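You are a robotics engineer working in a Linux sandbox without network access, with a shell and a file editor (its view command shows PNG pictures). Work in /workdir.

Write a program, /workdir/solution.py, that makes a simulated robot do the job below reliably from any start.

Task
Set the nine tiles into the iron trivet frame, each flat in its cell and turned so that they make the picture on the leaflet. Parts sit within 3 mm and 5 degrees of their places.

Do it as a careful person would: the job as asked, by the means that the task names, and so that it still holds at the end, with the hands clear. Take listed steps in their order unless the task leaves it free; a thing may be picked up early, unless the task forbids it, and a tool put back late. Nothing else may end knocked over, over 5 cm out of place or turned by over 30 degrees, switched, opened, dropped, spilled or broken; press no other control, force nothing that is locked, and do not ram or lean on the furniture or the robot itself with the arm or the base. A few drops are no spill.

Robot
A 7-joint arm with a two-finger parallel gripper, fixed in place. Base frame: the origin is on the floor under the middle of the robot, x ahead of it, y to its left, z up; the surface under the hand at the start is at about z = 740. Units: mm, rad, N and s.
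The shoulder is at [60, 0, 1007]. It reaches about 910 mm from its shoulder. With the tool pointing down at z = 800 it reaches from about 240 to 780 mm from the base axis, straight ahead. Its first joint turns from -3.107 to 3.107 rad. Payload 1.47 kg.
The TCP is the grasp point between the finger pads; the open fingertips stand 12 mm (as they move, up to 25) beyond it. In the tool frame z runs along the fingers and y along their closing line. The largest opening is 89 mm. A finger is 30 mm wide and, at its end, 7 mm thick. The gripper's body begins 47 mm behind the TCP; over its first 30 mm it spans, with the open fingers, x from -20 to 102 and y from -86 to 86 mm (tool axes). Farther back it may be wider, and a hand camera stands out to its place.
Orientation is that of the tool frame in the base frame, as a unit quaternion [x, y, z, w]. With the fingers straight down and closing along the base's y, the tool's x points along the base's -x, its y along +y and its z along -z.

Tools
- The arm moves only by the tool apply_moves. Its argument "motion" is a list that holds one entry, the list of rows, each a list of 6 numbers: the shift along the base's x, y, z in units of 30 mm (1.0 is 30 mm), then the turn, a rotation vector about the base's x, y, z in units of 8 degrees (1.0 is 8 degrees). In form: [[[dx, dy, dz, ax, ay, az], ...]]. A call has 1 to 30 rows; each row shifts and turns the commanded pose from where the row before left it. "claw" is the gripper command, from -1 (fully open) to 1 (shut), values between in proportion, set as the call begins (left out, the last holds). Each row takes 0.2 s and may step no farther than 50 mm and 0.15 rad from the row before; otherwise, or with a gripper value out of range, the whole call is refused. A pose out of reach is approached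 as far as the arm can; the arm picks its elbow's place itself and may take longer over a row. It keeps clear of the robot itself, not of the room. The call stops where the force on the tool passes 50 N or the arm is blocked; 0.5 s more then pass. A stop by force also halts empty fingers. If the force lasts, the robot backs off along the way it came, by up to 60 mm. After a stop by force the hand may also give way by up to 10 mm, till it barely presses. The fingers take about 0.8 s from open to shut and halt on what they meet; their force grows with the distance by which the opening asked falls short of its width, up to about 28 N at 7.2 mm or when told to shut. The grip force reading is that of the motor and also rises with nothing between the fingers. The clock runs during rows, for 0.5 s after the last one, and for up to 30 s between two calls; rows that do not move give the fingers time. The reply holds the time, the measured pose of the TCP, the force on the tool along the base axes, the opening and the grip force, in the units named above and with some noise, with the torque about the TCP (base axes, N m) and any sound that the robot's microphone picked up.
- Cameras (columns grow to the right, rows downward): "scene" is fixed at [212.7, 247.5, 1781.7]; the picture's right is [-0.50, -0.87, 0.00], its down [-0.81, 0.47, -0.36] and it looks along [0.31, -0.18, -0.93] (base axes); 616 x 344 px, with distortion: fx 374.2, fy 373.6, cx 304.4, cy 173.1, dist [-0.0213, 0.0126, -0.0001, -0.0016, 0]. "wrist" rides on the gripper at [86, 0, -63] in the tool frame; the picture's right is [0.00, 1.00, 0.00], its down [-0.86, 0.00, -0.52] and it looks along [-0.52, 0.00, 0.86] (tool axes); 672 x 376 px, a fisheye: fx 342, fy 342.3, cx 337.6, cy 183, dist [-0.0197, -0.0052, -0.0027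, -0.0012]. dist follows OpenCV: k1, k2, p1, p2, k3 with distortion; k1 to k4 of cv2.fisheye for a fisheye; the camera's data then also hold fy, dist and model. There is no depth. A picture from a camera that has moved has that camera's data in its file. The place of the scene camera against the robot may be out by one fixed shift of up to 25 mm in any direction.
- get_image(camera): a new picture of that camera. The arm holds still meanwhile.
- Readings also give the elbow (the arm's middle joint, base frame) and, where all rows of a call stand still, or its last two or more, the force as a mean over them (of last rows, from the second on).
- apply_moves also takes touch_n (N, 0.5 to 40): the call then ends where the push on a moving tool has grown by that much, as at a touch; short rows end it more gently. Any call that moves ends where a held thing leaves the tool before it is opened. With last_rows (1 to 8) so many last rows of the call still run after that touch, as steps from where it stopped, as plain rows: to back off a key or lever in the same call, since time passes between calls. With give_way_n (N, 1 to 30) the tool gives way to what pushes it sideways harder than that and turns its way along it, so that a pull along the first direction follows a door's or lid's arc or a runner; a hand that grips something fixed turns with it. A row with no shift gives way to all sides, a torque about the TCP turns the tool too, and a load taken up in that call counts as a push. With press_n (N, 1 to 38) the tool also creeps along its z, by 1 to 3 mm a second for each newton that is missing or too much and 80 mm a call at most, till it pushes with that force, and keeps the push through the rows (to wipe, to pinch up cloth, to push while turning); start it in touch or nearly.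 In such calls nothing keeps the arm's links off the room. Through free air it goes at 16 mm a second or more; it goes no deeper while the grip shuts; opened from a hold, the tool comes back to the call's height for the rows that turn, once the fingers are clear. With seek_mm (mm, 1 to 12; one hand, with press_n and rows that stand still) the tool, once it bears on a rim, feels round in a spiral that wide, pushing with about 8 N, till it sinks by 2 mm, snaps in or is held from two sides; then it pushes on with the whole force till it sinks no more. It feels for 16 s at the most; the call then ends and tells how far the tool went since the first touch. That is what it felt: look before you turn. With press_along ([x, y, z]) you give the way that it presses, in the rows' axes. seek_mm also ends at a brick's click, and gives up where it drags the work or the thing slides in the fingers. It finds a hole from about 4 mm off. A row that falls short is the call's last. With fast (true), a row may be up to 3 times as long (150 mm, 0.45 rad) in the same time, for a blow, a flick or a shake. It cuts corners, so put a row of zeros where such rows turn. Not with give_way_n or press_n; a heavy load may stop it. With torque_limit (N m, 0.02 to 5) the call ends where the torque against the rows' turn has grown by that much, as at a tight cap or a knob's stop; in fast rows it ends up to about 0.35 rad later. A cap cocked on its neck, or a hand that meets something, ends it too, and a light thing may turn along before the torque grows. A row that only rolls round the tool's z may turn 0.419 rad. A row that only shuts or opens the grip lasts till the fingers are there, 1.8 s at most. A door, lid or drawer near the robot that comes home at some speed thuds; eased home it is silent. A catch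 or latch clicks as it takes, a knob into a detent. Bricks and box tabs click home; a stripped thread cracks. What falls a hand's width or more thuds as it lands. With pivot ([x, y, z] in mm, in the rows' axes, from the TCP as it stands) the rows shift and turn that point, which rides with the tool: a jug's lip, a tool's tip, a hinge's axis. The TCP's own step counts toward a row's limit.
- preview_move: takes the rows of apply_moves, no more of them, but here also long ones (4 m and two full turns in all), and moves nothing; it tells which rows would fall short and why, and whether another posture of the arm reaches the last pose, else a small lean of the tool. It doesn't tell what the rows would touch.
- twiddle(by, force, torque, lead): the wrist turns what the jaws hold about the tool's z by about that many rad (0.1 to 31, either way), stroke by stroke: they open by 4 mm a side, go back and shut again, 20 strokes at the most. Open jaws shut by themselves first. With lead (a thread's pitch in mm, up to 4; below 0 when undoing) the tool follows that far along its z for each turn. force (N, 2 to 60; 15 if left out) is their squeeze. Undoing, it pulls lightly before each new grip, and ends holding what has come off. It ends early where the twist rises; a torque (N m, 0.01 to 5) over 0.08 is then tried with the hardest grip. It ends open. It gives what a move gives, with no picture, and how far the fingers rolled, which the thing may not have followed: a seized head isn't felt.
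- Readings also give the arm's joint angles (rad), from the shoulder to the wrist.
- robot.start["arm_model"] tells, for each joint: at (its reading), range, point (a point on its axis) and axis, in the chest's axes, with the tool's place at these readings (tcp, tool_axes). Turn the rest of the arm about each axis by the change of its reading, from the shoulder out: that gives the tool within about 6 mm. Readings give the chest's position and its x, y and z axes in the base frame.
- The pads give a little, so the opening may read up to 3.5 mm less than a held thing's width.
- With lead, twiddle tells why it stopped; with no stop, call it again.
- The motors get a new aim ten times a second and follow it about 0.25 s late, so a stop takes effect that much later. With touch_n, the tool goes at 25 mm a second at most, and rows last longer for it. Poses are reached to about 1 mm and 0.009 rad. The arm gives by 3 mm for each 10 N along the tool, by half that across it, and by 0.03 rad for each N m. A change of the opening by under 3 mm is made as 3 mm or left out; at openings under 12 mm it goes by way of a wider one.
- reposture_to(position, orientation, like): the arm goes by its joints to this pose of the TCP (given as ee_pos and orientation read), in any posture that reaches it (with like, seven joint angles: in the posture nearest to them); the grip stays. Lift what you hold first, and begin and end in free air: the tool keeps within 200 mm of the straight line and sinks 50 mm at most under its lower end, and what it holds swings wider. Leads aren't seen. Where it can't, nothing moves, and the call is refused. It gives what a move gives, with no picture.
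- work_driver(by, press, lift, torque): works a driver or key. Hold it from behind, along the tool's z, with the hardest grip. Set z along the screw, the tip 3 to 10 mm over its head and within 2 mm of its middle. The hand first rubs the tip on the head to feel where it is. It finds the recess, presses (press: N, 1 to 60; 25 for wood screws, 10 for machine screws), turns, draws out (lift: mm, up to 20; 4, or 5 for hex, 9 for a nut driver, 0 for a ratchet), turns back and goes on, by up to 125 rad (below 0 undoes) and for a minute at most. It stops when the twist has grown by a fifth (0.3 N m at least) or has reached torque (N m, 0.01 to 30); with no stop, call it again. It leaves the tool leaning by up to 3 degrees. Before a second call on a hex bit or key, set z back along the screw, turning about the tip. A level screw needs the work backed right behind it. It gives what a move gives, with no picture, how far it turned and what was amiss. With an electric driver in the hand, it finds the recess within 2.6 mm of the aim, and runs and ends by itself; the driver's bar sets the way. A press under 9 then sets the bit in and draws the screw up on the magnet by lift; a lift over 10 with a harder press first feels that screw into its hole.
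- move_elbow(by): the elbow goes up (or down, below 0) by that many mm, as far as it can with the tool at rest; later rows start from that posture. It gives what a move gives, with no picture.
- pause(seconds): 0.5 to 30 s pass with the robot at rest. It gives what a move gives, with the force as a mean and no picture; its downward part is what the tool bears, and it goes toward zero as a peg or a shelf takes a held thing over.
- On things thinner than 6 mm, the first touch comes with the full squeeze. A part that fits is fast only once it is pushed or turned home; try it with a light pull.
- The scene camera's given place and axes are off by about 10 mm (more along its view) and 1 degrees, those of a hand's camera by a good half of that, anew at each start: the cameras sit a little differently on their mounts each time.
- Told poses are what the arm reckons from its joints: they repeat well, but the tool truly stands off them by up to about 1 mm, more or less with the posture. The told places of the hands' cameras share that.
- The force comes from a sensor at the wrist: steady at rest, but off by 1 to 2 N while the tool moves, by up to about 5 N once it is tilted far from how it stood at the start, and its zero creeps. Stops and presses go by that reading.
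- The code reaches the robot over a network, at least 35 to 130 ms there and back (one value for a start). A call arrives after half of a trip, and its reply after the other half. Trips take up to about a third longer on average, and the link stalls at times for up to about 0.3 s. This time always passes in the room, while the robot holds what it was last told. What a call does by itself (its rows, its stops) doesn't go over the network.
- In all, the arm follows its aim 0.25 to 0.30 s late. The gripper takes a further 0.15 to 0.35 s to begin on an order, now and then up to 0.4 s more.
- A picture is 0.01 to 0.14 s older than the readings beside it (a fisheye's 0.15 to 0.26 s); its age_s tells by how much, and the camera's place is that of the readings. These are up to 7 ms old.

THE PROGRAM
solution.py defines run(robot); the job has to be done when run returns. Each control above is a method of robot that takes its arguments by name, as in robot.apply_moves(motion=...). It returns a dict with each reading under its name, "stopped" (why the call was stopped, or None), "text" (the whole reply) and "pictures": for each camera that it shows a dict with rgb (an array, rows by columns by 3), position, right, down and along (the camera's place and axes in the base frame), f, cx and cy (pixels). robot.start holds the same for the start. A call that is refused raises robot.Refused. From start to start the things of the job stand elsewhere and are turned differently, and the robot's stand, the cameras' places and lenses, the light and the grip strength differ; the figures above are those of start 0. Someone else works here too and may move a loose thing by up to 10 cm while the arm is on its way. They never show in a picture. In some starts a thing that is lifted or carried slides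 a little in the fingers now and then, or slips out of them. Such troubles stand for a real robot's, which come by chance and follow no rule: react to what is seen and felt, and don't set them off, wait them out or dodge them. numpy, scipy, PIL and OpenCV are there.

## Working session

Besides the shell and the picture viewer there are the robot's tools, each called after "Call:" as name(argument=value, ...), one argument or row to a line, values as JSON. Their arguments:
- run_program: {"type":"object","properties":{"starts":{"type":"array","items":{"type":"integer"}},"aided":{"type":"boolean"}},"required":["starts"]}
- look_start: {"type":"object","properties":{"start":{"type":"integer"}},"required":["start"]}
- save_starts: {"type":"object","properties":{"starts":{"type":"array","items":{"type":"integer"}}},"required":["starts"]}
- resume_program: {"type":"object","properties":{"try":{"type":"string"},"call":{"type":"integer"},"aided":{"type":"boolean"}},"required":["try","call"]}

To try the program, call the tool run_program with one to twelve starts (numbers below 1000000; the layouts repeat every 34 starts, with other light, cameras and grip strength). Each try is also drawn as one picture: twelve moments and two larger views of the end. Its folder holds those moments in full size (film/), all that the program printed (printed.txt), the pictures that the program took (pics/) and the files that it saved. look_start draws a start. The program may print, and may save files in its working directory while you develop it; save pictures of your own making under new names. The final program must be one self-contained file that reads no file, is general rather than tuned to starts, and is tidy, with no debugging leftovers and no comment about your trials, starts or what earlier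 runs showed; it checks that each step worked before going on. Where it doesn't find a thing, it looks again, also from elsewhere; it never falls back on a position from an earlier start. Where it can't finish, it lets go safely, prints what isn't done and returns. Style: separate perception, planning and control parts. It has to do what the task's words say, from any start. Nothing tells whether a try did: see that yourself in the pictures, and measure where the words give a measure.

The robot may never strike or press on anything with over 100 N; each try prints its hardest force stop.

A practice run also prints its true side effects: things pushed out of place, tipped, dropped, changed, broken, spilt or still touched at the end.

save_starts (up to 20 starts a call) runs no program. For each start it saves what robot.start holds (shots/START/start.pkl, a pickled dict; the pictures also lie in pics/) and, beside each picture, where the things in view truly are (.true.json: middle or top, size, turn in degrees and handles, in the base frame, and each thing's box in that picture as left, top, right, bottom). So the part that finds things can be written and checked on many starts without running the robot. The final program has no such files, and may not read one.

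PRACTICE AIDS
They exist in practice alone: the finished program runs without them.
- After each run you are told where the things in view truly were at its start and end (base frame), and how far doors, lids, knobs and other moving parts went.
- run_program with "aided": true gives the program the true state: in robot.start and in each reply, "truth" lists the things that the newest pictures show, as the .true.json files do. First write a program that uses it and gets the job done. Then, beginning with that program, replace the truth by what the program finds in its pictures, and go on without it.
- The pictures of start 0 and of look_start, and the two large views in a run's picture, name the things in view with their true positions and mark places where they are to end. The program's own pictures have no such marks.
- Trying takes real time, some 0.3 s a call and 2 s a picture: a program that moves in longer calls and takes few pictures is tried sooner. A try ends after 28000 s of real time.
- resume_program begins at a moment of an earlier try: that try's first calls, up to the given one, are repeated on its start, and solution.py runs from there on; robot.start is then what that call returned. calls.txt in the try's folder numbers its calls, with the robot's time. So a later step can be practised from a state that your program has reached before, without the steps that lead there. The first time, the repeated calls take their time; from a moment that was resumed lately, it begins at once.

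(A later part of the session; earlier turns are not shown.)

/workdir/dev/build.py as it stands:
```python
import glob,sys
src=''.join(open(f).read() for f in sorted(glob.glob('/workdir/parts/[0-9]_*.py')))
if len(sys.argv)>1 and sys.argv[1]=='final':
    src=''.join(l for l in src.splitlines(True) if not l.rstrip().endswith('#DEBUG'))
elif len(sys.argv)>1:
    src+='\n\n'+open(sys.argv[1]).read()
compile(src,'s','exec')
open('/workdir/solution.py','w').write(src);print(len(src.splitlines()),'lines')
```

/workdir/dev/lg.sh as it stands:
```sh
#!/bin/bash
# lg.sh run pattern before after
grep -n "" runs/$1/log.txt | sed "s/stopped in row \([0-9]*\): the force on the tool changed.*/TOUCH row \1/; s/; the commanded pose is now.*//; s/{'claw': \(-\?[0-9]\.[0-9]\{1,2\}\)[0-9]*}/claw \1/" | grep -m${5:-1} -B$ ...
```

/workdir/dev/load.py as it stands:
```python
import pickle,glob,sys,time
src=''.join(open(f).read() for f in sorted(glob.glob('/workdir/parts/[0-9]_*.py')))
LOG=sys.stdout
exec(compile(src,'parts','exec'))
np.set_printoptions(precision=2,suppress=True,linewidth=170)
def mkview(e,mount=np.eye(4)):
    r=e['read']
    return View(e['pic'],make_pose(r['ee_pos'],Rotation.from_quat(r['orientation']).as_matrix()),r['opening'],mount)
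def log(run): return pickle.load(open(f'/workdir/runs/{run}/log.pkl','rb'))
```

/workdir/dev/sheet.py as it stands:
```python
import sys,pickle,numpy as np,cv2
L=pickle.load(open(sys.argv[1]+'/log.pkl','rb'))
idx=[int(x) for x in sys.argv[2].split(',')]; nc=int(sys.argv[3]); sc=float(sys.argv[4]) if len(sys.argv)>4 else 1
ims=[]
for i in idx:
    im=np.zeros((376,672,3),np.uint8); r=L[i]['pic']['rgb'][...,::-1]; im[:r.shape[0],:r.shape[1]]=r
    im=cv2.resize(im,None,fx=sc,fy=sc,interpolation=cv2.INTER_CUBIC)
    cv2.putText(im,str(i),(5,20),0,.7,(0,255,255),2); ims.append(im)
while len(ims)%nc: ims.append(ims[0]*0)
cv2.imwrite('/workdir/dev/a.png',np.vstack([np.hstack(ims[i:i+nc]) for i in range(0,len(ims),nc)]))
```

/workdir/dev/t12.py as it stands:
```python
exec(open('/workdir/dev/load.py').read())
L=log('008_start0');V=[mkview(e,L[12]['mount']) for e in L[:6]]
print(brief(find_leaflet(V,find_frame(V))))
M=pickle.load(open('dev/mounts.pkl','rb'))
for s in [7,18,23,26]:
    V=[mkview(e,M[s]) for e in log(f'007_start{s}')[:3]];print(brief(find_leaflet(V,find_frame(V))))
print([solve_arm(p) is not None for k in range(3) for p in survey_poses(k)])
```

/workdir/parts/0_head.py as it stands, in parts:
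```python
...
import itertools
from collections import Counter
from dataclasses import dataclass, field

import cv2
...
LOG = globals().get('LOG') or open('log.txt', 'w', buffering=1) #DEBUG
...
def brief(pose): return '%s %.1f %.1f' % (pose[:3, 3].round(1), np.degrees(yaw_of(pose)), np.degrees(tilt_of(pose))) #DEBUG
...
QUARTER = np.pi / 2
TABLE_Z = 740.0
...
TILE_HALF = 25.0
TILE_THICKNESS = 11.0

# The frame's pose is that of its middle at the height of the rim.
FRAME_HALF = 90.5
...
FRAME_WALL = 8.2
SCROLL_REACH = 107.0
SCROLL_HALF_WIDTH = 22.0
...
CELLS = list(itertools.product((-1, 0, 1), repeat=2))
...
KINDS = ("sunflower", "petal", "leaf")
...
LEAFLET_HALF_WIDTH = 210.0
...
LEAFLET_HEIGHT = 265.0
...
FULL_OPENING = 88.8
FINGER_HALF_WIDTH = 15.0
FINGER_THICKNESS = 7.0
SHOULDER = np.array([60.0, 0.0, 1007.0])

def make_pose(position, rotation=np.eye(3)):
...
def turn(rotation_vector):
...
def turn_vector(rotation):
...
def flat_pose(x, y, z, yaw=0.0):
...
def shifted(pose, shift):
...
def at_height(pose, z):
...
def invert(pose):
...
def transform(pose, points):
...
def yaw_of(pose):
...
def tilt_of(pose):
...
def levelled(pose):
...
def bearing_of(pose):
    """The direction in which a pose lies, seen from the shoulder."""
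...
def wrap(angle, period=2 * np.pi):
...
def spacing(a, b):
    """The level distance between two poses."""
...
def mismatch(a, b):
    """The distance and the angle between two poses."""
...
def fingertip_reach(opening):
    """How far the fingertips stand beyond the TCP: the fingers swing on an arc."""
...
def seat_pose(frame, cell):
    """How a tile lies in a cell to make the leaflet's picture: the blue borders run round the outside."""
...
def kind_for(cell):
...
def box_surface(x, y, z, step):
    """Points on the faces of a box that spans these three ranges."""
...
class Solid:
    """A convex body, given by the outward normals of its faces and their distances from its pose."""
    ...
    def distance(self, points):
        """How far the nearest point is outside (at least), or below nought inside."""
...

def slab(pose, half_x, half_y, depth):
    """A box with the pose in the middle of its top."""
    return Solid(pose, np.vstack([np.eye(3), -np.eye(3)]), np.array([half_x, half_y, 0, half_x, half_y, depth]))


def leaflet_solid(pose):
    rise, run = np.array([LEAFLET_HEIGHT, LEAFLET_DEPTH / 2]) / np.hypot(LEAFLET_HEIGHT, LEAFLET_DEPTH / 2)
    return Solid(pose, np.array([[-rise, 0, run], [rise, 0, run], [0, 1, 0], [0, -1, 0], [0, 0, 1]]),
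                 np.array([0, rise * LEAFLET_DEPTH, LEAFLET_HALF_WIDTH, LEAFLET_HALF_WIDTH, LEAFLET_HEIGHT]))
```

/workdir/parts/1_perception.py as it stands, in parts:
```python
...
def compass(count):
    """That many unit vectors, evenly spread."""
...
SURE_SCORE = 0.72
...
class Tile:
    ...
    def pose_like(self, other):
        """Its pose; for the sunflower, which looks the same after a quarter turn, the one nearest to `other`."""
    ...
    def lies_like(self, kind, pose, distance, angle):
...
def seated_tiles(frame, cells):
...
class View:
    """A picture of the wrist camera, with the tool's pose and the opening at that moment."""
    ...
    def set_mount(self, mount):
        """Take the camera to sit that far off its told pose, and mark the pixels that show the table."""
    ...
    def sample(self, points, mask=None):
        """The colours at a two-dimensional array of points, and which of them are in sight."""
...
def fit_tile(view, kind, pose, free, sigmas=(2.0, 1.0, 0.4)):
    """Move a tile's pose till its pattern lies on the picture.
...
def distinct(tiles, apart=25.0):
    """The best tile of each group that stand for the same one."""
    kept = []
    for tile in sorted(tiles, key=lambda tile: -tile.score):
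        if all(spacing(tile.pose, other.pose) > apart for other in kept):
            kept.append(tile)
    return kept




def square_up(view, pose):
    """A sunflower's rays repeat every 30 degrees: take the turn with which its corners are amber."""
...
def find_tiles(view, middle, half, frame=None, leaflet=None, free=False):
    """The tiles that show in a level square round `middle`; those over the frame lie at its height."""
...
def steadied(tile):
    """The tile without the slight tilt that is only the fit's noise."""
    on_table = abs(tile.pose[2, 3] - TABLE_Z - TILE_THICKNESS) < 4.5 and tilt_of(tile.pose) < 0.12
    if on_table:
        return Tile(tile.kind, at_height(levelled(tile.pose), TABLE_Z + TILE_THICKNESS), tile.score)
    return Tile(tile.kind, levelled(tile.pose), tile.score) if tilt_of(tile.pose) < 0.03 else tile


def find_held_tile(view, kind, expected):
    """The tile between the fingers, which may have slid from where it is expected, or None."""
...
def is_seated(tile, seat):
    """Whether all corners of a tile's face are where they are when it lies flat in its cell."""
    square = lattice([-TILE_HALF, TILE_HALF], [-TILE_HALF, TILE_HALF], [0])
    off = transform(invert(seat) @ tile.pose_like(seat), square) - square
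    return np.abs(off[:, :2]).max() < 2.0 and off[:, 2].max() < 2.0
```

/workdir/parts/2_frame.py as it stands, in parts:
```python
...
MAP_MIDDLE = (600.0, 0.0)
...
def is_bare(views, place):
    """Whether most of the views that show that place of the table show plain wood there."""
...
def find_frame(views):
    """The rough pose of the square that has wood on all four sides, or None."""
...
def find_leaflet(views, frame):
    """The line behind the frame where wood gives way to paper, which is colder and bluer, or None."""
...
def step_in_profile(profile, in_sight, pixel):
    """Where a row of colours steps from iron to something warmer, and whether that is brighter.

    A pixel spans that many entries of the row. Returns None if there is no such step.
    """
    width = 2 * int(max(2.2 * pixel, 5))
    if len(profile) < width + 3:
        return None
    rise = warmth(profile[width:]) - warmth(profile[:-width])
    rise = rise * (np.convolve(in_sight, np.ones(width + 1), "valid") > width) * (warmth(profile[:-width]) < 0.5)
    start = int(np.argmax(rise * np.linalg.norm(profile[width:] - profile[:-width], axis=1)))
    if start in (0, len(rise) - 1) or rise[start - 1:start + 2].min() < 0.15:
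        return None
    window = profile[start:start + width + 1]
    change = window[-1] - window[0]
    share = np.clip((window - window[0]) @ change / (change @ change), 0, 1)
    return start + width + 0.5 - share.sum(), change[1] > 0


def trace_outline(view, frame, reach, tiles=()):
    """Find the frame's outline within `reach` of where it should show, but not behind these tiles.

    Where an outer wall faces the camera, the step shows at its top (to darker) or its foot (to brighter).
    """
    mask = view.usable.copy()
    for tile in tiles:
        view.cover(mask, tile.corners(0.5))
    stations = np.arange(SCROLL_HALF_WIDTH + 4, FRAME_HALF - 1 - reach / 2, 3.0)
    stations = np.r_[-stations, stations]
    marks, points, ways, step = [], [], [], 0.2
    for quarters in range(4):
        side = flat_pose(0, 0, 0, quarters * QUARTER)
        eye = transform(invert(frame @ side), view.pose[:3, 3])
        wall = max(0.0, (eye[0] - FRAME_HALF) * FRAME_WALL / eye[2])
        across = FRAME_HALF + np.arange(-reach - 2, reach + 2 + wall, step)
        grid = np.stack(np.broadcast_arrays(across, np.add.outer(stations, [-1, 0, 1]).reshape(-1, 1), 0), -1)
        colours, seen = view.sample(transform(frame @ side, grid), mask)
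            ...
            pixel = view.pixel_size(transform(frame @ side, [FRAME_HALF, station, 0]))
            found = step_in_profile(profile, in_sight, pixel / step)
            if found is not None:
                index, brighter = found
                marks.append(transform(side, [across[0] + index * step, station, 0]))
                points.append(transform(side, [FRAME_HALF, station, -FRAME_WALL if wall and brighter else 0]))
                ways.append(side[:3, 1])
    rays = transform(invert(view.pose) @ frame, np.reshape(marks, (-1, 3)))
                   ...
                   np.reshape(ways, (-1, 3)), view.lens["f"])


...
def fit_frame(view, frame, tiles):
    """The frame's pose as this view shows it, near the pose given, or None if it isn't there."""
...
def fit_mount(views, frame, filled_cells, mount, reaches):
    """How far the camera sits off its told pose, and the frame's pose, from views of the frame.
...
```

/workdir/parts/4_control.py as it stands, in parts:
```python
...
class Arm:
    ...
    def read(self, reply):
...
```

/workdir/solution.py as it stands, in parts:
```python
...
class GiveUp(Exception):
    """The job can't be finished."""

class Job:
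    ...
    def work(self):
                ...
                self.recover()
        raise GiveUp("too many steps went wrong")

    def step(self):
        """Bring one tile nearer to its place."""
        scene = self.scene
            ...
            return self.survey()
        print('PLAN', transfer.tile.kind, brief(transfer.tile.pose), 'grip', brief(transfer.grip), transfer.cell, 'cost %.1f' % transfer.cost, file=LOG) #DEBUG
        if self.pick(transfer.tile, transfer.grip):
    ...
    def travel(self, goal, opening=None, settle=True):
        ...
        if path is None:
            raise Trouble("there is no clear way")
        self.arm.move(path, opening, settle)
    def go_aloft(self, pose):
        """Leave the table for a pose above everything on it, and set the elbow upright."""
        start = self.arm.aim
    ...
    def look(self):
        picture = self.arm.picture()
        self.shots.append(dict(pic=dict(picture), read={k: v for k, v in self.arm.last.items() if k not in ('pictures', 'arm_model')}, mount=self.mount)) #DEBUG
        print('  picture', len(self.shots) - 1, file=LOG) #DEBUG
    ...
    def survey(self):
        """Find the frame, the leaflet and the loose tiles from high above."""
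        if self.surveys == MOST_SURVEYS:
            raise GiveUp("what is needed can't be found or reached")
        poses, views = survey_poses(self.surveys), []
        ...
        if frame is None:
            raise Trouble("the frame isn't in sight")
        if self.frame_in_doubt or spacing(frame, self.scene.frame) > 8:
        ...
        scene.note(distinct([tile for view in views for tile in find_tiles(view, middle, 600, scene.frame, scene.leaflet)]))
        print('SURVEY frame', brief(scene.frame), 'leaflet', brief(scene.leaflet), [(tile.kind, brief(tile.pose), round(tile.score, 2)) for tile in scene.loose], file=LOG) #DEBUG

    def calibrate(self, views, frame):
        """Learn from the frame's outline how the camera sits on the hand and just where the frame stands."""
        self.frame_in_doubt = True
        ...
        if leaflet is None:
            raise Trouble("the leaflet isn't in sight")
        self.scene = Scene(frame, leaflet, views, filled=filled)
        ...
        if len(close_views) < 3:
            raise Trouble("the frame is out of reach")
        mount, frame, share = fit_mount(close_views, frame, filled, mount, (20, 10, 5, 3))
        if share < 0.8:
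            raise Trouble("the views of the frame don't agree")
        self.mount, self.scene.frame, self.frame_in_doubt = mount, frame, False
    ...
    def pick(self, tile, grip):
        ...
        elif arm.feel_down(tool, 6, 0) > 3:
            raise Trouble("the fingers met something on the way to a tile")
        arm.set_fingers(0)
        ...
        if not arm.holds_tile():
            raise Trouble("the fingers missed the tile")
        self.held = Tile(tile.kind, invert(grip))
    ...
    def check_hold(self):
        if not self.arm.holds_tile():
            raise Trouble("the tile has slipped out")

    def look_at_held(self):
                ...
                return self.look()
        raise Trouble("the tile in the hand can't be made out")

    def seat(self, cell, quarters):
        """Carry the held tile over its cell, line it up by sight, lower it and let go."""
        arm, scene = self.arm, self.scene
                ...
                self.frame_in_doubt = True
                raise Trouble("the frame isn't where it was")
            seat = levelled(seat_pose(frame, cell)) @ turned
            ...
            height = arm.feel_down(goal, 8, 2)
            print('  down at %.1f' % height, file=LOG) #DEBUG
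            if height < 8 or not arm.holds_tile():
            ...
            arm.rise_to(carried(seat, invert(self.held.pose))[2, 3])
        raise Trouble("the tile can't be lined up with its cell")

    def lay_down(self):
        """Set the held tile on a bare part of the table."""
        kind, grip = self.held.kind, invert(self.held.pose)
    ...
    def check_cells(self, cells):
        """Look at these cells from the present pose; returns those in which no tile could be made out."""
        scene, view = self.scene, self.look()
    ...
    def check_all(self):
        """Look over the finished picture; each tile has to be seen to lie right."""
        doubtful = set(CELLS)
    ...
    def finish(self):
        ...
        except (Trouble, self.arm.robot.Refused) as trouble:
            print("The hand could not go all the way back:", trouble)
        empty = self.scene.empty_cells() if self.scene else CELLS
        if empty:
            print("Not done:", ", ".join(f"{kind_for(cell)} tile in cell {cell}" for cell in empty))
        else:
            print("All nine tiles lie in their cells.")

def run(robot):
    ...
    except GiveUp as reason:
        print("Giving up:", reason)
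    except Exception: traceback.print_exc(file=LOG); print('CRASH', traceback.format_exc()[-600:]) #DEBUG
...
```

```bash
cd /workdir && W=230 dev/lg.sh 009_start2 "table at 8.5" 8 10 1; W=230 dev/lg.sh 009_start3 "NUDGE" 2 14 2
```

```text
62:   move 6 claw -0.48 to [601.5  91.8 906. ] 122.5 0.0 err [-0.5  0.5  0.3] [-0.1  0.1 -0.3] q [ 0.24  0.32 -0.07  1.81  0.02  1.01 -1.98] o 65.7 F [0.1, 0.1, 0.0] t 99.8 
63:  picture 15
64:  seen [('petal', '[654.7  43.7 750.4] 119.5 0.4', 0.99)]
65:PLAN petal [ 529.6 -251.4  751. ] -8.1 0.0 grip [ 0.   0.  18.7] 0.0 0.0 (0, -1) cost 0.7
66:   move 22 claw -0.48 to [ 529.6 -251.4  814.7] -8.1 0.0 err [-1.1 -0.3  0.1] [ 0.1  0.1 -0.1] q [ 0.01  0.47 -0.55  1.96  0.33  0.8  -0.58] o 65.7 F [-0.1, 0.2, 0.3] t 106.5 
67:  picture 16
68:  seen [('petal', '[ 530.5 -249.8  750.8] -7.9 0.2', 0.99)]
69:   move 15 {'touch_n': 3.0} to [ 530.5 -249.8  756.3] -7.9 0.0 err [-0.3 -0.8 12.5] [0.2 0.1 0.3] q [-0.03  0.56 -0.48  1.97  0.39  0.71 -0.63] o 65.9 F [-0.3, 0.3, 1.2] t 109.9 TOUCH row 8
70:  table at 8.5
71:TROUBLE the fingers didn't meet the table where they should
72:   move 2 claw -0.48 to [ 530.5 -249.8  768.8] -7.9 0.0 err [-0.4 -0.7  0.1] [0.1 0.1 0.2] q [-0.03  0.56 -0.48  1.97  0.39  0.7  -0.62] o 65.9 F [0.1, -0.2, 0.6] t 111.0 
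73:   move 4 {} to [ 530.4 -249.9  816. ] -7.9 0.0 err [ 0.  -0.1  0.1] [0.  0.  0.2] q [ 0.    0.46 -0.53  1.96  0.32  0.8  -0.58] o 65.7 F [0.1, -0.3, 0.4] t 112.4 
74:   move 6 claw -0.48 to [ 530.4 -250.   906. ] -7.9 0.0 err [-0.6 -0.2 -0.2] [0.1 0.1 0.2] q [ 0.04  0.31 -0.58  1.88  0.2   1.01 -0.5 ] o 65.7 F [0.1, 0.0, 0.4] t 114.2 
75:  picture 17
76:  seen [('petal', '[ 530.3 -250.1  749.5] -8.0 0.9', 0.99), ('sunflower', '[553.4 -98.8 767.9] 0.2 0.2', 0.98), ('petal', '[ 512.5 -369.   749.1] 25.1 1.6', 0.81)]
77:PLAN petal [ 512.5 -369.   751. ] 25.1 0.0 grip [ 0.   0.  18.7] 0.0 0.0 (0, -1) cost 1.1
78:   move 8 claw -0.48 to [ 512.5 -369.   814.7] 25.1 0.0 err [ 0.  -0.6  0.2] [-0.1 -0.1  0.1] q [-0.32  0.6  -0.43  1.73  0.31  0.88 -1.32] o 65.7 F [0.0, -0.1, 0.8] t 117.8 
79:  picture 18
80:  seen [('petal', '[ 512.9 -367.8  751.4] 25.1 0.6', 0.9)]
240:  frame fit [ 3.99  0.25 -0.17] [0.06 0.04 0.02] [67. 22.] 97
241:  CHECK (1, -1) 0.99 [-0.3 -0.4  3. ] -0.3 6.3 False
242:NUDGE (1, -1) [-0.3 -0.4  3. ] -0.3 6.3
243:   move 1 claw 0.54 to [708.8 -56.6 832.1] -0.4 0.0 err [-0.4  0.3 -0.2] [-0.2 -0.1  0.1] q [-0.05  0.76 -0.05  1.34  0.04  1.04 -0.1 ] o 20.1 F [0.2, 0.3, 0.1] t 335.6 
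244:   move 18 {'touch_n': 3.0} to [708.8 -56.6 791.1] -0.4 0.0 err [0.2 0.2 6.7] [-0.2 -0.1  0.1] q [-0.05  0.81 -0.05  1.36  0.04  0.98 -0.1 ] o 20.1 F [-0.7, 0.3, 0.8] t 339.6 TOUCH row 15
245:   move 11 {'press_n': 5.0} to [709.2 -56.9 797.8] -0.2 0.0 err [1.5 0.  0.2] [-0.2 -0.5 -0.2] q [-0.05  0.81 -0.05  1.36  0.04  0.96 -0.1 ] o 20.1 F [0.9, 0.1, 3.3] t 342.5 
246:   move 2 {} to [710.7 -56.9 813. ] -0.3 0.5 err [-1.   0.1 -3.8] [0.3 0.3 0. ] q [-0.06  0.79 -0.04  1.35  0.04  1.   -0.1 ] o 20.1 F [0.1, 0.3, 0.0] t 343.6 
247:TROUBLE the arm fell short
248:   move 2 claw -0.48 to [710.7 -56.9 809.2] -0.3 0.5 err [-1.2 -0.1  0.7] [0.3 0.3 0. ] q [-0.06  0.79 -0.04  1.35  0.04  1.   -0.1 ] o 66.3 F [0.1, 0.4, -0.2] t 345.5 
249:   move 1 {} to [710.4 -56.9 816. ] -0.3 0.5 err [-1.   0.3  0.2] [0.3 0.3 0. ] q [-0.06  0.78 -0.04  1.35  0.04  1.01 -0.1 ] o 66.3 F [0.3, 0.8, 0.2] t 346.4 
250:   move 6 claw -0.48 to [710.2 -56.8 906. ] -0.3 0.5 err [-0.7 -0.2  0.3] [0.3 0.3 0. ] q [-0.06  0.69 -0.05  1.23  0.04  1.22 -0.1 ] o 66.3 F [0.3, 0.6, -0.1] t 348.3 
251:  picture 41
252:  seen [('leaf', '[710.6  53.8 768.4] -1.1 0.1', 1.0), ('petal', '[710.3  -1.3 769. ] -1.6 0.2', 1.0), ('leaf', '[714.1 -57.  771.2] -90.6 6.2', 1.0), ('petal', '[655.6 -56.6 769.2] -90.5 0.1', 0.99), ('petal', '[655.8  54.9 7
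253:NUDGE (1, -1) [0.  4.9 2.1] -0.2 6.2
254:   move 3 claw 0.54 to [714.1 -57.  831.2] -0.4 0.0 err [-0.7  0.1  0.2] [0.1 0.1 0.1] q [-0.06  0.78 -0.04  1.3   0.04  1.06 -0.1 ] o 20.1 F [0.3, 0.3, 0.2] t 351.4 
255:   move 18 {'touch_n': 3.0} to [714.1 -57.  790.2] -0.4 0.0 err [-0.   0.2  8.4] [0.1 0.2 0.1] q [-0.06  0.83 -0.04  1.32  0.04  1.   -0.1 ] o 20.1 F [-0.6, 0.7, 0.1] t 355.1 TOUCH row 13
256:   move 14 {'press_n': 5.0} to [709.2 -56.9 798.6] -0.3 0.0 err [-0.1  0.1 -4.3] [ 0.1 -0.  -0.1] q [-0.06  0.82 -0.04  1.35  0.04  0.98 -0.1 ] o 19.5 F [-2.6, 0.5, 5.3] t 358.6 
257:   move 2 {} to [709.1 -56.8 809.3] -0.3 0.1 err [-0.5  0.4 -3.5] [0.  0.1 0. ] q [-0.06  0.8  -0.04  1.35  0.04  1.   -0.1 ] o 20.1 F [-0.1, 0.1, 0.3] t 359.7 
258:TROUBLE the arm fell short
259:   move 2 claw -0.48 to [709.1 -56.8 805.8] -0.3 0.1 err [-0.4  0.6  0.2] [0.  0.1 0. ] q [-0.06  0.8  -0.04  1.35  0.04  1.   -0.1 ] o 66.3 F [-0.1, 0.1, 0.3] t 362.0 
260:   move 1 {} to [709.  -56.6 816. ] -0.3 0.1 err [-0.1 -0.2  0.7] [0.  0.1 0. ] q [-0.06  0.78 -0.04  1.34  0.04  1.02 -0.1 ] o 66.3 F [-0.2, 0.3, 0.1] t 362.9 
261:   move 6 claw -0.48 to [709.  -56.7 906. ] -0.3 0.1 err [-0.5 -0.2 -0.4] [0.1 0.3 0. ] q [-0.06  0.7  -0.04  1.23  0.03  1.22 -0.1 ] o 66.3 F [0.4, 0.3, 0.0] t 364.8 
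262:  picture 42
263:  seen [('leaf', '[710.1  53.9 767.7] -1.1 0.3', 1.0), ('petal', '[710.   -1.4 768.7] -1.6 0.2', 1.0), ('petal', '[655.5  54.7 768.4] 89.4 0.1', 1.0), ('petal', '[655.2 -56.7 768.7] -90.3 0.2', 1.0), ('leaf', '[709.4 -57.2 769
264:NUDGE (1, -1) [0.3 0.2 0.1] -0.1 0.0
265:   move 3 claw 0.54 to [709.4 -57.2 829.1] -0.4 0.0 err [-0.3  0.1 -0.1] [0.2 0.2 0.2] q [-0.06  0.77 -0.04  1.32  0.04  1.05 -0.1 ] o 20.4 F [-0.1, 0.2, 0.2] t 367.8 
266:   move 18 {'touch_n': 3.0} to [709.4 -57.2 788.1] -0.4 0.0 err [0.1 0.1 6.4] [0.1 0.3 0.1] q [-0.06  0.82 -0.04  1.34  0.04  0.99 -0.1 ] o 20.4 F [-0.4, 0.0, 0.7] t 372.0 TOUCH row 16
267:   move 11 {'press_n': 5.0} to [709.2 -56.9 794.5] -0.3 0.0 err [ 1.4 -0.3 -0.1] [0.  0.1 0.1] q [-0.06  0.82 -0.04  1.34  0.04  0.98 -0.1 ] o 20.1 F [-2.0, 0.1, 5.6] t 374.9 
```

```bash
cd /workdir && python dev/sheet.py runs/009_start2 16,17 1 1.6; ls -la runs/009_start2/film; python -c "
from PIL import Image
print(Image.open('/workdir/runs/009_start2/film/09_477s.png').size)"
```

```text
total 3168
drwxr-xr-x 2 agent agent   4096 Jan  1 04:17 .
drwxr-xr-x 4 agent agent   4096 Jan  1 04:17 ..
-rw-r--r-- 1 agent agent 284747 Jan  1  1970 00_0s.png
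-rw-r--r-- 1 agent agent 263757 Jan  1  1970 01_25s.png
-rw-r--r-- 1 agent agent 265325 Jan  1  1970 02_79s.png
-rw-r--r-- 1 agent agent 263366 Jan  1  1970 03_106s.png
-rw-r--r-- 1 agent agent 262679 Jan  1  1970 04_139s.png
-rw-r--r-- 1 agent agent 263711 Jan  1  1970 05_178s.png
-rw-r--r-- 1 agent agent 263376 Jan  1  1970 06_250s.png
-rw-r--r-- 1 agent agent 264011 Jan  1  1970 07_310s.png
-rw-r--r-- 1 agent agent 264055 Jan  1  1970 08_385s.png
-rw-r--r-- 1 agent agent 263706 Jan  1  1970 09_477s.png
-rw-r--r-- 1 agent agent 263390 Jan  1  1970 10_655s.png
-rw-r--r-- 1 agent agent 284947 Jan  1  1970 11_744s.png
(640, 400)
```

View /workdir/dev/a.png

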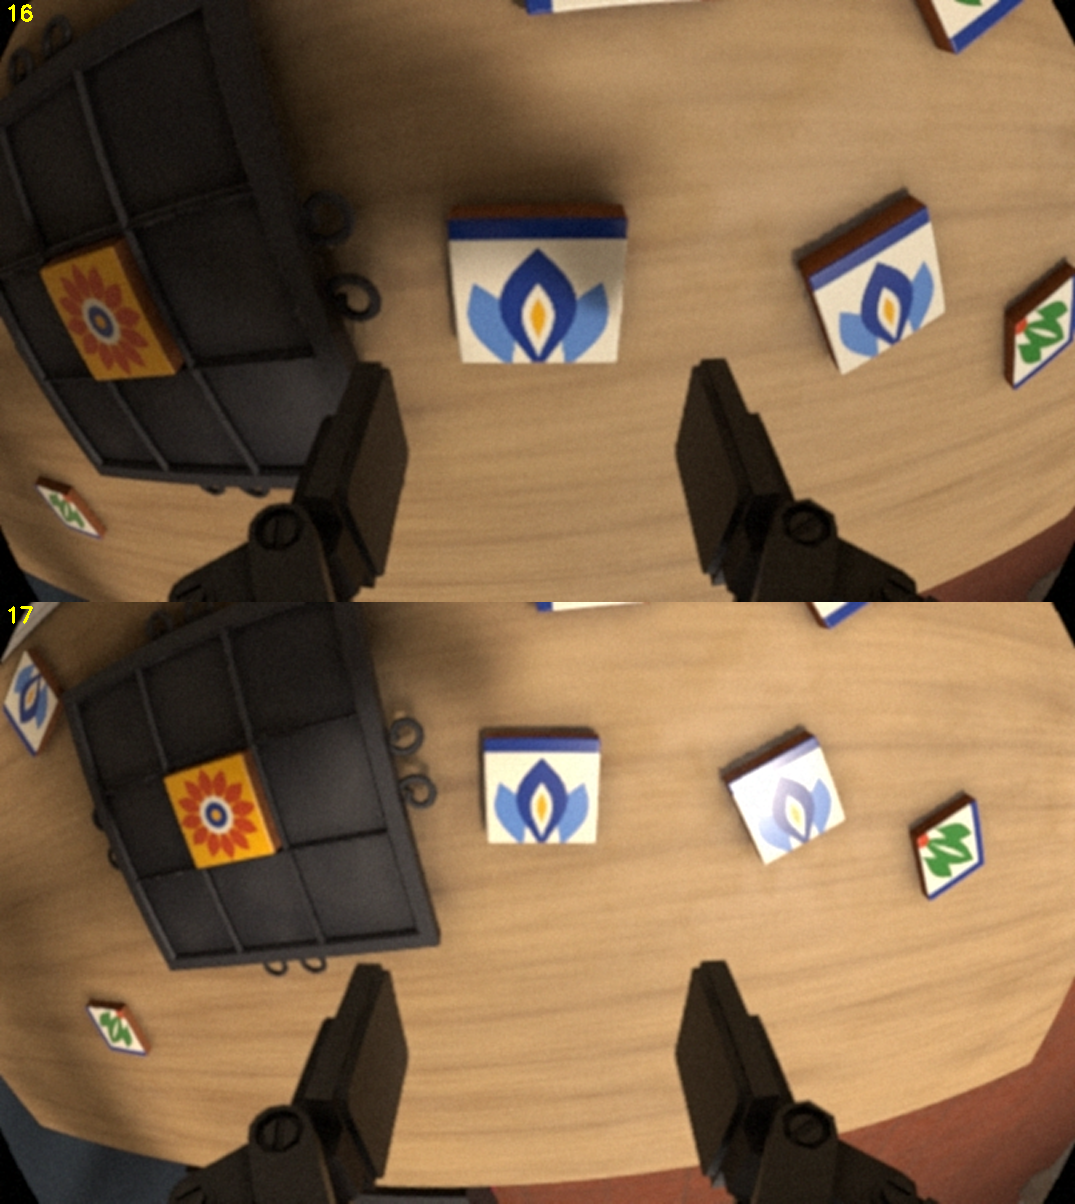

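View /workdir/runs/009_start2/film.png

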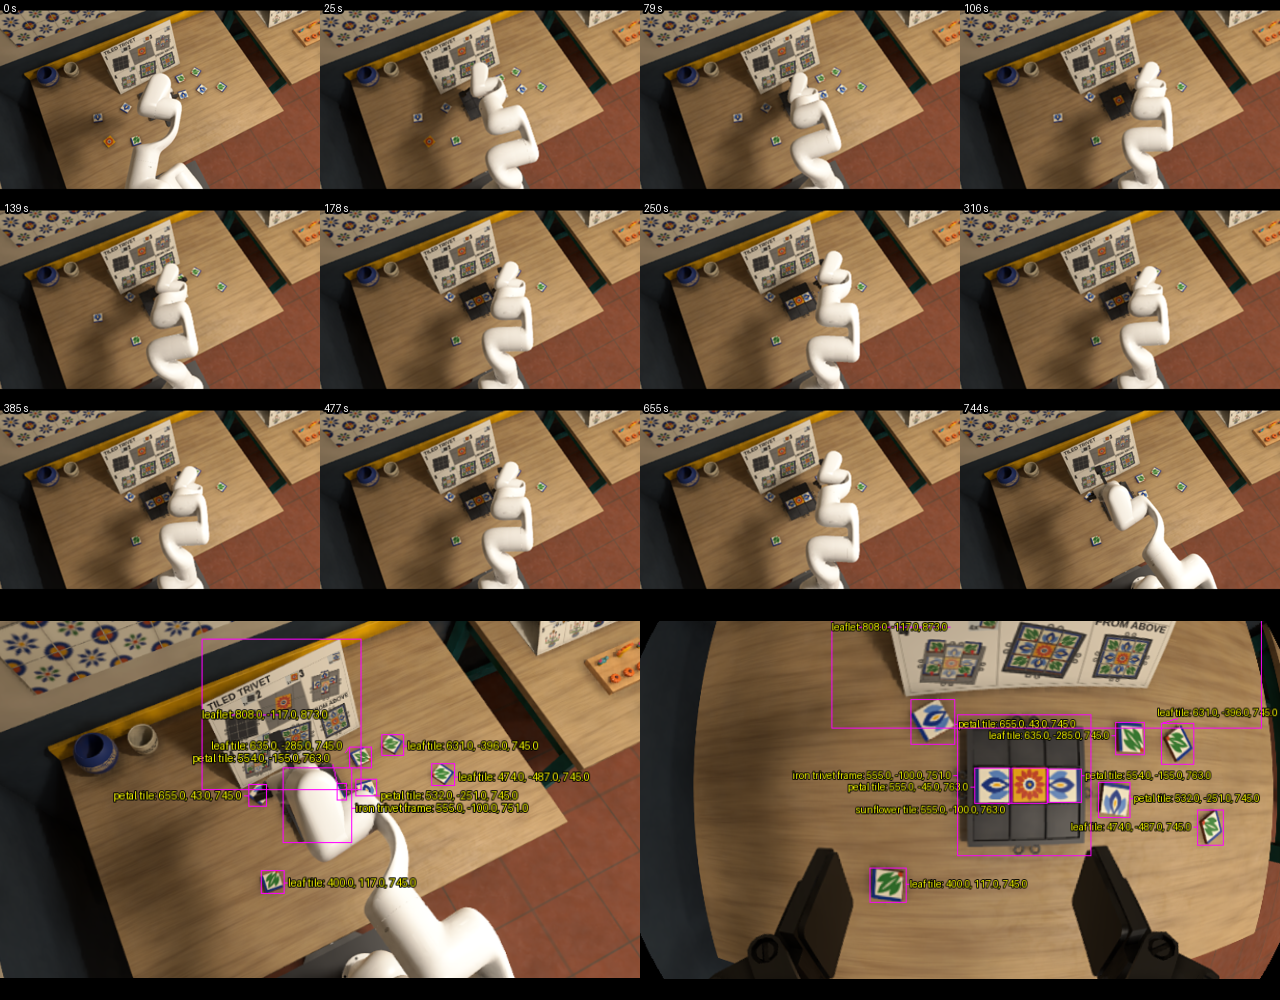

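```bash
cd /workdir && cat > dev/t13.py <<'E'
exec(open('/workdir/dev/load.py').read())
L=log('009_start2'); e=L[17]; v=mkview(e,e['mount'])
print(v.opening, fingertip_reach(v.opening))
ims=[]
for x in (15,8):
    ys=np.arange(20,100,0.125); zs=np.arange(-60,30,0.125)
    Y,Z=np.meshgrid(ys,zs)
    P=np.stack([np.full_like(Y,x),Y,Z],-1)
    c,_=v.sample(transform(v.tool,P))
    c=np.clip(255*(c/255)**0.6,0,255).astype(np.uint8)[...,::-1].copy()
    for y in range(20,100,10): cv2.line(c,(int((y-20)*8),0),(int((y-20)*8),720),(0,255,255),1); cv2.putText(c,str(y),(int((y-20)*8),12),0,.4,(0,0,255))
    for z in range(-60,30,10): cv2.line(c,(0,int((z+60)*8)),(640,int((z+60)*8)),(0,255,255),1); cv2.putText(c,str(z),(0,int((z+60)*8)),0,.4,(0,0,255))
    ims.append(c)
cv2.imwrite('/workdir/dev/a.png',np.hstack(ims))
E
python dev/t13.py
```

```text
65.7 20.395555555555557
```

View /workdir/dev/a.png

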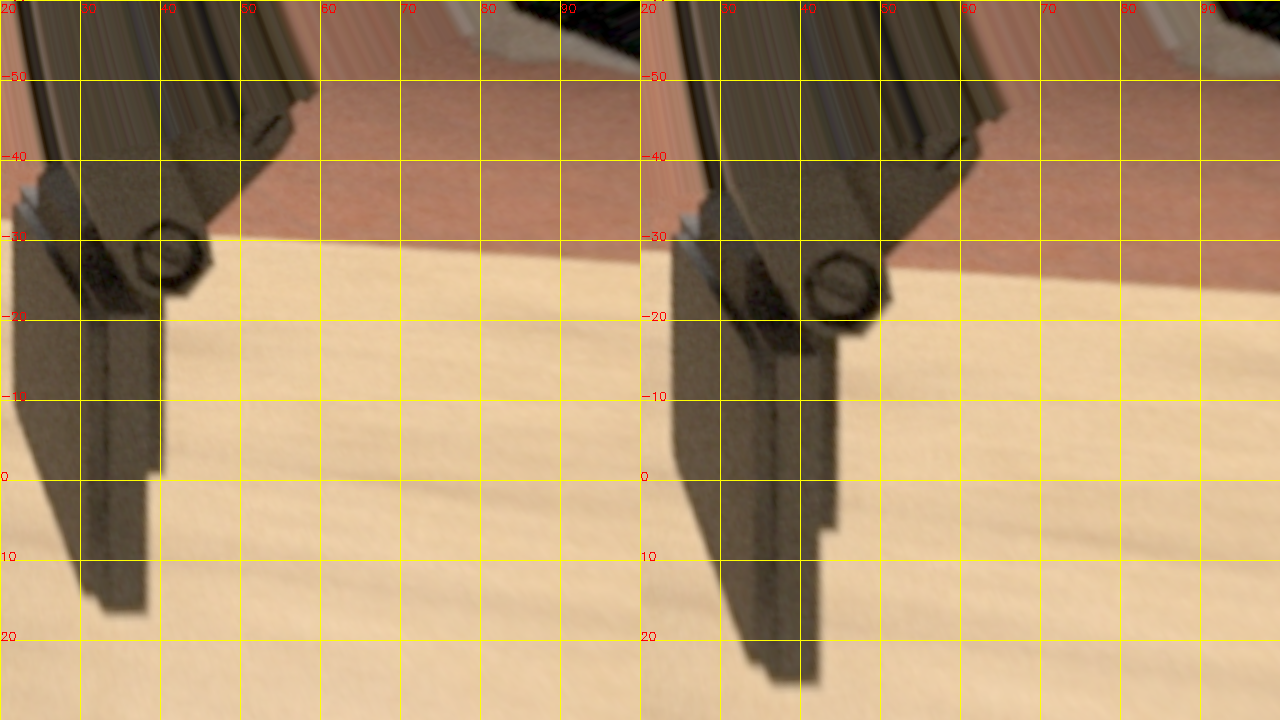

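```bash
cd /workdir && cat > dev/t14.py <<'E'
exec(open('/workdir/dev/load.py').read())
L=log('009_start2')
F=flat_pose(554.3,-99.2,763,np.radians(0.1))
rows=[]
for z in (0,-4,-8,-14):
  ims=[]
  for i in (16,17,9):
    e=L[i]; v=mkview(e,e['mount'])
    xs=np.arange(-40,40,0.2); ys=np.arange(-125,-80,0.2)
    X,Y=np.meshgrid(xs,ys)
    c,_=v.sample(transform(F,np.stack([X,Y,np.full_like(X,z)],-1)))
    c=np.clip(255*(c/255)**0.5,0,255).astype(np.uint8)[...,::-1].copy()
    for x in (-22,0,22): cv2.line(c,(int((x+40)*5),0),(int((x+40)*5),720),(0,255,255),1)
    for y in (-107,-90.5): cv2.line(c,(0,int((y+125)*5)),(640,int((y+125)*5)),(0,255,255),1)
    cv2.putText(c,f'{i} z{z}',(0,14),0,.5,(0,0,255))
    ims.append(c)
  rows.append(np.hstack(ims))
cv2.imwrite('/workdir/dev/a.png',np.vstack(rows))
E
python dev/t14.py; grep -n "" runs/009_start2/calls.txt | sed -n 40,50p | cut -c1-400
```

```text
40:40 92.9 s apply_moves
41:41 94.7 s apply_moves
42:42 96.5 s apply_moves
43:43 97.9 s apply_moves
44:44 99.8 s apply_moves
45:45 99.9 s get_image
46:46 106.5 s apply_moves
47:47 106.6 s get_image
48:48 109.9 s apply_moves
49:49 111.0 s apply_moves
50:50 112.4 s apply_moves
```

View /workdir/dev/a.png

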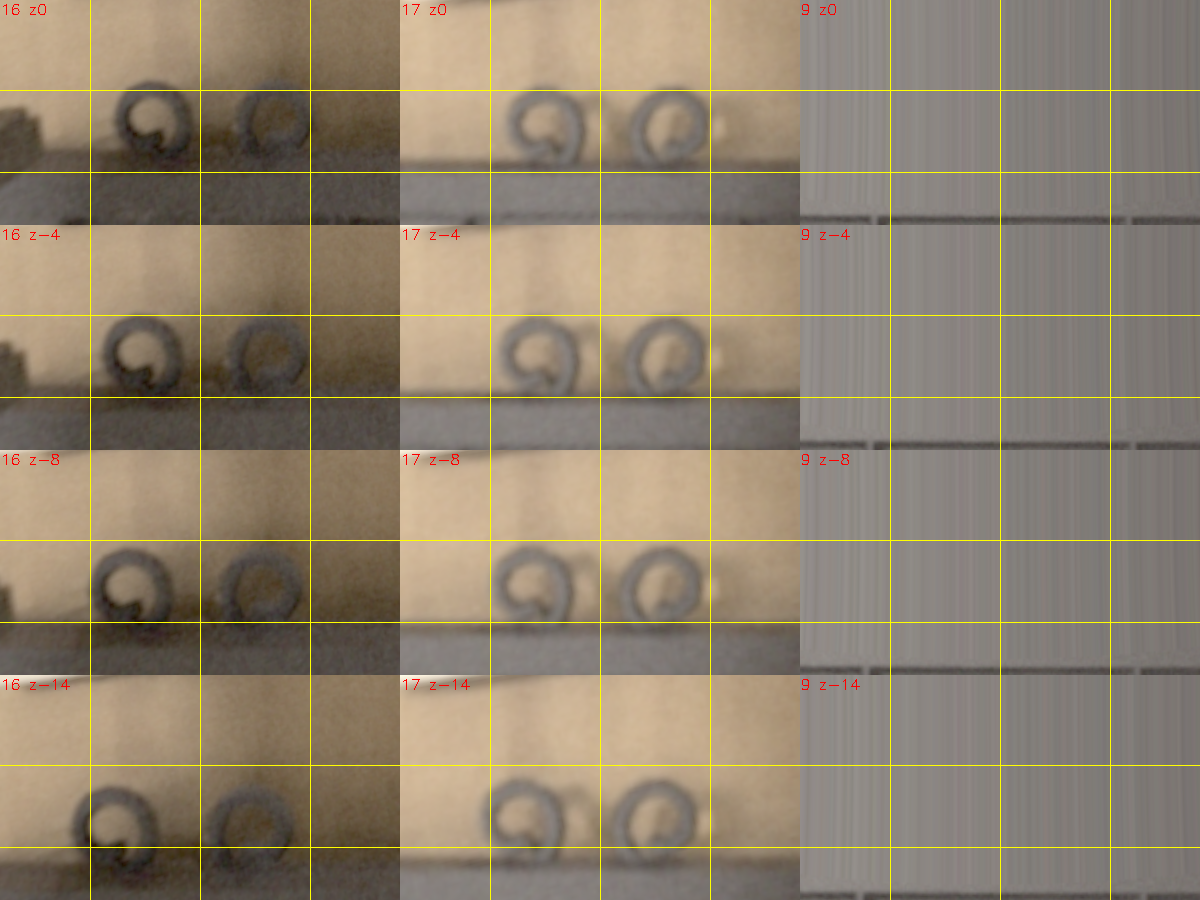

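```bash
cd /workdir && mkdir -p dev/v1 && cp parts/*.py dev/v1/ && python - <<'E'
import re
def sub(path, old, new, count=1):
    s=open(path).read()
    assert old in s, (path, old)
    open(path,'w').write(s.replace(old,new,count))

H='parts/0_head.py'
sub(H,"from collections import Counter\nfrom dataclasses import dataclass, field\n","from dataclasses import dataclass, field, replace\n")
sub(H,"12.7])\n\n\n\n\n","12.7])\n\n\n")
sub(H,"FINGER_THICKNESS = 7.0\n","")
sub(H,"TILE_THICKNESS = 11.0\n","TILE_THICKNESS = 11.0\nLYING_Z = TABLE_Z + TILE_THICKNESS\n")
sub(H,'''def slab(pose, half_x, half_y, depth):
    """A box with the pose in the middle of its top."""
    return Solid(pose, np.vstack([np.eye(3), -np.eye(3)]), np.array([half_x, half_y, 0, half_x, half_y, depth]))
''','''def block(pose, half_x, half_y):
    """A box that reaches down into the table, with the pose in the middle of its top."""
    return Solid(pose, np.vstack([np.eye(3), -np.eye(3)[:2]]), np.array([half_x, half_y, 0, half_x, half_y]))
''')
sub(H,"LEAFLET_HALF_WIDTH, LEAFLET_HALF_WIDTH, LEAFLET_HEIGHT]))\n","LEAFLET_HALF_WIDTH, LEAFLET_HALF_WIDTH, LEAFLET_HEIGHT]))\n\n\n")

P='parts/1_perception.py'
sub(P,"    return kept\n\n\n\n\n","    return kept\n\n\n")
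sub(P,'''    on_table = abs(tile.pose[2, 3] - TABLE_Z - TILE_THICKNESS) < 4.5 and tilt_of(tile.pose) < 0.12
    if on_table:
        return Tile(tile.kind, at_height(levelled(tile.pose), TABLE_Z + TILE_THICKNESS), tile.score)
''','''    if abs(tile.pose[2, 3] - LYING_Z) < 4.5 and tilt_of(tile.pose) < 0.12:
        return Tile(tile.kind, at_height(levelled(tile.pose), LYING_Z), tile.score)
''')
sub(P,"return np.abs(off[:, :2]).max() < 2.0 and off[:, 2].max() < 2.0","return np.abs(off[:, :2]).max() < 2.8 and off[:, 2].max() < 2.0")

F='parts/2_frame.py'
sub(F,'''    """Where a row of colours steps from iron to something warmer, and whether that is brighter.

    A pixel spans that many entries of the row. Returns None if there is no such step.
    """''','''    """Where a row of colours steps from iron to something warmer, or None. A pixel spans that many entries."""''')
sub(F,"    return start + width + 0.5 - share.sum(), change[1] > 0\n","    return start + width + 0.5 - share.sum()\n")
sub(F,"    Where an outer wall faces the camera, the step shows at its top (to darker) or its foot (to brighter).\n","    Where an outer wall faces the camera, the step may show at its top or its foot; the nearer one is taken.\n")
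sub(F,'''            found = step_in_profile(profile, in_sight, pixel / step)
            if found is not None:
                index, brighter = found
                marks.append(transform(side, [across[0] + index * step, station, 0]))
                points.append(transform(side, [FRAME_HALF, station, -FRAME_WALL if wall and brighter else 0]))
''','''            index = step_in_profile(profile, in_sight, pixel / step)
            if index is not None:
                edge = across[0] + index * step
                at_foot = 0 < wall < 2 * (edge - FRAME_HALF)
                marks.append(transform(side, [edge, station, 0]))
                points.append(transform(side, [FRAME_HALF, station, -FRAME_WALL if at_foot else 0]))
''')
E
cat > parts/3_planning.py <<'E'


# =============================================================================
# Planning
# =============================================================================

OPEN_WIDTH = 60.0
SLIDE_WIDTH = 20.0
GRIP_DEPTH = 4.5
LEANING_GRIP_DEPTH = 8.0
LEANS = np.radians([0, 15, 25, 35, 45, 55])
CLEAR_Z = TABLE_Z + 45.0
SEARCH_Z = TABLE_Z + 170.0
SURVEY_Z = TABLE_Z + 390.0


@dataclass
class Scene:
    """What is known of the table, with the last views from above and the tool poses already tried on tiles."""
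    frame: np.ndarray
    leaflet: np.ndarray
    views: list
    filled: set
    loose: list = field(default_factory=list)
    tried: list = field(default_factory=list)

    def empty_cells(self, kind=None):
        return [cell for cell in CELLS if cell not in self.filled and kind in (None, kind_for(cell))]

    def lacks_tiles(self):
        return any(sum(tile.kind == kind for tile in self.loose) < len(self.empty_cells(kind)) for kind in KINDS)

    def strays(self):
        """The loose tiles that lie on the frame or on one another."""
        return [tile for tile in self.loose if tile.pose[2, 3] > LYING_Z + 1]

    def forget(self, pose):
        self.loose = [tile for tile in self.loose if spacing(tile.pose, pose) > 20]

    def note(self, tiles):
        """Take in fresh sightings; they replace what was known at their places."""
        tiles = [tile for tile in tiles if not any(tile.lies_like(seated.kind, seated.pose, 12, 0.3)
                                                   for seated in seated_tiles(self.frame, self.filled))]
        for tile in tiles:
            self.forget(tile.pose)
        self.loose += tiles

    def low_solids(self, but=None):
        scrolls = shifted(self.frame, [0, 0, -2])
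        tiles = [tile for tile in self.loose + seated_tiles(self.frame, self.filled) if tile is not but]
        return [block(self.frame, FRAME_HALF, FRAME_HALF),
                block(scrolls, SCROLL_REACH, SCROLL_HALF_WIDTH),
                block(scrolls, SCROLL_HALF_WIDTH, SCROLL_REACH),
                *(block(tile.pose, TILE_HALF, TILE_HALF) for tile in tiles)]


# ---- The arm's reach and the hand's room ------------------------------------

DOWN = np.diag([1.0, -1.0, -1.0])
JOINT_POINTS = SHOULDER + [[0, 0, 0], [0, 0, 0], [0, 0, 293], [52.5, 0, 293],
                           [-25, 0, 635.5], [-25, 0, 635.5], [-101, 0, 732.5]]
JOINT_AXES = np.eye(3)[[2, 1, 2, 1, 2, 1, 2]]
JOINT_RANGES = np.array([[-1.8, 1.8], [-1.0, 1.9], [-1, 1], [0.58, 3.05], [-1.5, 1.5], [-1.0, 2.6], [-2.85, 2.85]])
TOOL_AT_ZERO = make_pose(SHOULDER + [-101, 0, 882.3], np.diag([-1.0, -1.0, 1.0]))
LINK_RADIUS = 60.0
HAND_BODY = np.vstack([box_surface((-15, 15), (-52, 52), (-47, -15), 15),
                       box_surface((-20, 102), (-86, 86), (-77, -47), 15),
                       box_surface((-45, 105), (-70, 70), (-140, -77), 25),
                       box_surface((-50, 50), (-50, 50), (-300, -140), 25)])
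FINGER = np.vstack([box_surface((-FINGER_HALF_WIDTH, FINGER_HALF_WIDTH), (0, 7), (-9, 0), 3.5),
                    box_surface((-FINGER_HALF_WIDTH, FINGER_HALF_WIDTH), (0, 12), (-36, -10), 6)])


def tool_rotation(yaw, lean=0.0):
    """Fingers down, the camera's side toward `yaw`; a lean tips the fingers toward that side."""
    return turn([0, 0, yaw]) @ DOWN @ turn([0, lean, 0])


def arm_chain(joints):
    """The tool's pose, and a point on each joint and its axis."""
    pose, points, axes = np.eye(4), [], []
    for angle, point, axis in zip(joints, JOINT_POINTS, JOINT_AXES):
        points.append(transform(pose, point))
        axes.append(pose[:3, :3] @ axis)
        rotation = turn(angle * axis)
        pose = pose @ make_pose(point - rotation @ point, rotation)
    return pose @ TOOL_AT_ZERO, np.array(points), np.array(axes)


def solve_arm(tool):
    """The joint angles that reach a pose with the elbow upright and well within their ranges, or None."""
    joints = np.array([bearing_of(tool), 0.6, 0, 1.4, 0, 1.0, wrap(bearing_of(tool) - yaw_of(tool))])
    for _ in range(25):
        pose, points, axes = arm_chain(joints)
        error = np.r_[tool[:3, 3] - pose[:3, 3], 200 * turn_vector(tool[:3, :3] @ pose[:3, :3].T)]
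        if np.linalg.norm(error) < 0.3:
            return joints if np.all((JOINT_RANGES[:, 0] < joints) & (joints < JOINT_RANGES[:, 1])) else None
        jacobian = np.hstack([np.cross(axes, pose[:3, 3] - points), 200 * axes]).T * [1, 1, 0, 1, 1, 1, 1]
        step = jacobian.T @ np.linalg.solve(jacobian @ jacobian.T + 9 * np.eye(6), error)
        joints = joints + step * min(1.0, 0.5 / np.abs(step).max())
        joints[3] = max(joints[3], 0.5)
    return None


def hand_points(tool, opening):
    finger = FINGER + [0, opening / 2, fingertip_reach(opening)]
    return transform(tool, np.vstack([finger, finger * [1, -1, 1], HAND_BODY]))


def lowest_point(tool, opening):
    return hand_points(tool, opening)[:, 2].min()


def room_to_leaflet(scene, tool, opening):
    """How far hand and forearm stay from the leaflet (minus infinity out of reach), and the joint angles."""
    joints = solve_arm(tool)
    if joints is None:
        return -np.inf, None
    leaflet, points = leaflet_solid(scene.leaflet), arm_chain(joints)[1]
    forearm = np.linspace(points[3], points[5], 12)
    return min(leaflet.distance(hand_points(tool, opening)), leaflet.distance(forearm) - LINK_RADIUS), joints


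def room_below(scene, tool, opening, but=None):
    """How far the hand stays from the frame and the tiles."""
    hand = hand_points(tool, opening)
    return min(solid.distance(hand) for solid in scene.low_solids(but))


def strain(scene, tool, opening=OPEN_WIDTH):
    """How awkward a pose is: nought with room all round, infinite if it can't be taken."""
    room, joints = room_to_leaflet(scene, tool, opening)
    if room < 2:
        return np.inf
    return ((max(0, 35 - room) / 11) ** 2 + 3 * max(0, 0.8 - joints[3]) + max(0, abs(joints[4]) - 0.7)
            + 2 * max(0, abs(joints[6]) - 2.2))


# ---- Ways to move a tile ----------------------------------------------------

TILE_FOOT = box_surface((-TILE_HALF, TILE_HALF), (-TILE_HALF, TILE_HALF), (-TILE_THICKNESS, 1 - TILE_THICKNESS), 10)


@dataclass
class Move:
    """A tile goes to a cell, or else aside. `hold` is the tool's pose in the tile's axes.

    A move with a `slide_to` pose slides the tile there under the fingertips; any other carries it.
    """
    cost: float
    tile: Tile
    hold: np.ndarray
    cell: tuple = None
    quarters: int = 0
    slide_to: np.ndarray = None

    def tool_on(self, tile):
        return (tile.pose if self.slide_to is None else levelled(tile.pose)) @ self.hold


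def grip_pose(quarters, lean):
    """Fingertips on two opposite edges of a tile, and no deeper than the rim of its cell allows."""
    rotation, tip = tool_rotation(quarters * QUARTER, lean), fingertip_reach(2 * TILE_HALF)
    place = -rotation @ [-FINGER_HALF_WIDTH * np.sin(2 * lean), 0, tip]
    drop = (rotation @ [-FINGER_HALF_WIDTH, 0, tip])[2]
    return make_pose([*place[:2], -drop - (LEANING_GRIP_DEPTH if lean else GRIP_DEPTH)], rotation)


def press_pose(yaw, lean):
    """Both fingertips in the middle of a tile's face."""
    rotation = tool_rotation(yaw, lean)
    return make_pose(-rotation @ [-FINGER_HALF_WIDTH * np.sign(lean), 0, fingertip_reach(SLIDE_WIDTH)], rotation)


def lifted(tool, tile_pose):
    """The tool's pose once it has raised a tile from there till it passes over all others."""
    return shifted(tool, [0, 0, max(CLEAR_Z - transform(tile_pose, TILE_FOOT)[:, 2].min(), 25)])


def hold_cost(scene, tile_pose, hold, opening=OPEN_WIDTH):
    """The strain at a tile and above it, and more for each time that this has been tried."""
    tool = tile_pose @ hold
    cost = strain(scene, tool, opening)
    if cost < np.inf:
        cost += strain(scene, lifted(tool, tile_pose), opening)
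    return cost + 5 * sum(np.all(np.less(mismatch(tool, earlier), (8, 0.12))) for earlier in scene.tried)


def grip_cost(scene, tile, grip):
    tool = tile.pose @ grip
    below = min(room_below(scene, tool, OPEN_WIDTH, tile), room_below(scene, tool, 2 * TILE_HALF, tile))
    if below < -2.5 or lowest_point(tool, 2 * TILE_HALF) < TABLE_Z:
        return np.inf
    return (max(0, 5 - below) / 2.5) ** 2 + hold_cost(scene, tile.pose, grip)


def seating_cost(scene, seat, grip):
    """A finger that comes down on a neighbour makes the tile fall the last few mm, which costs more."""
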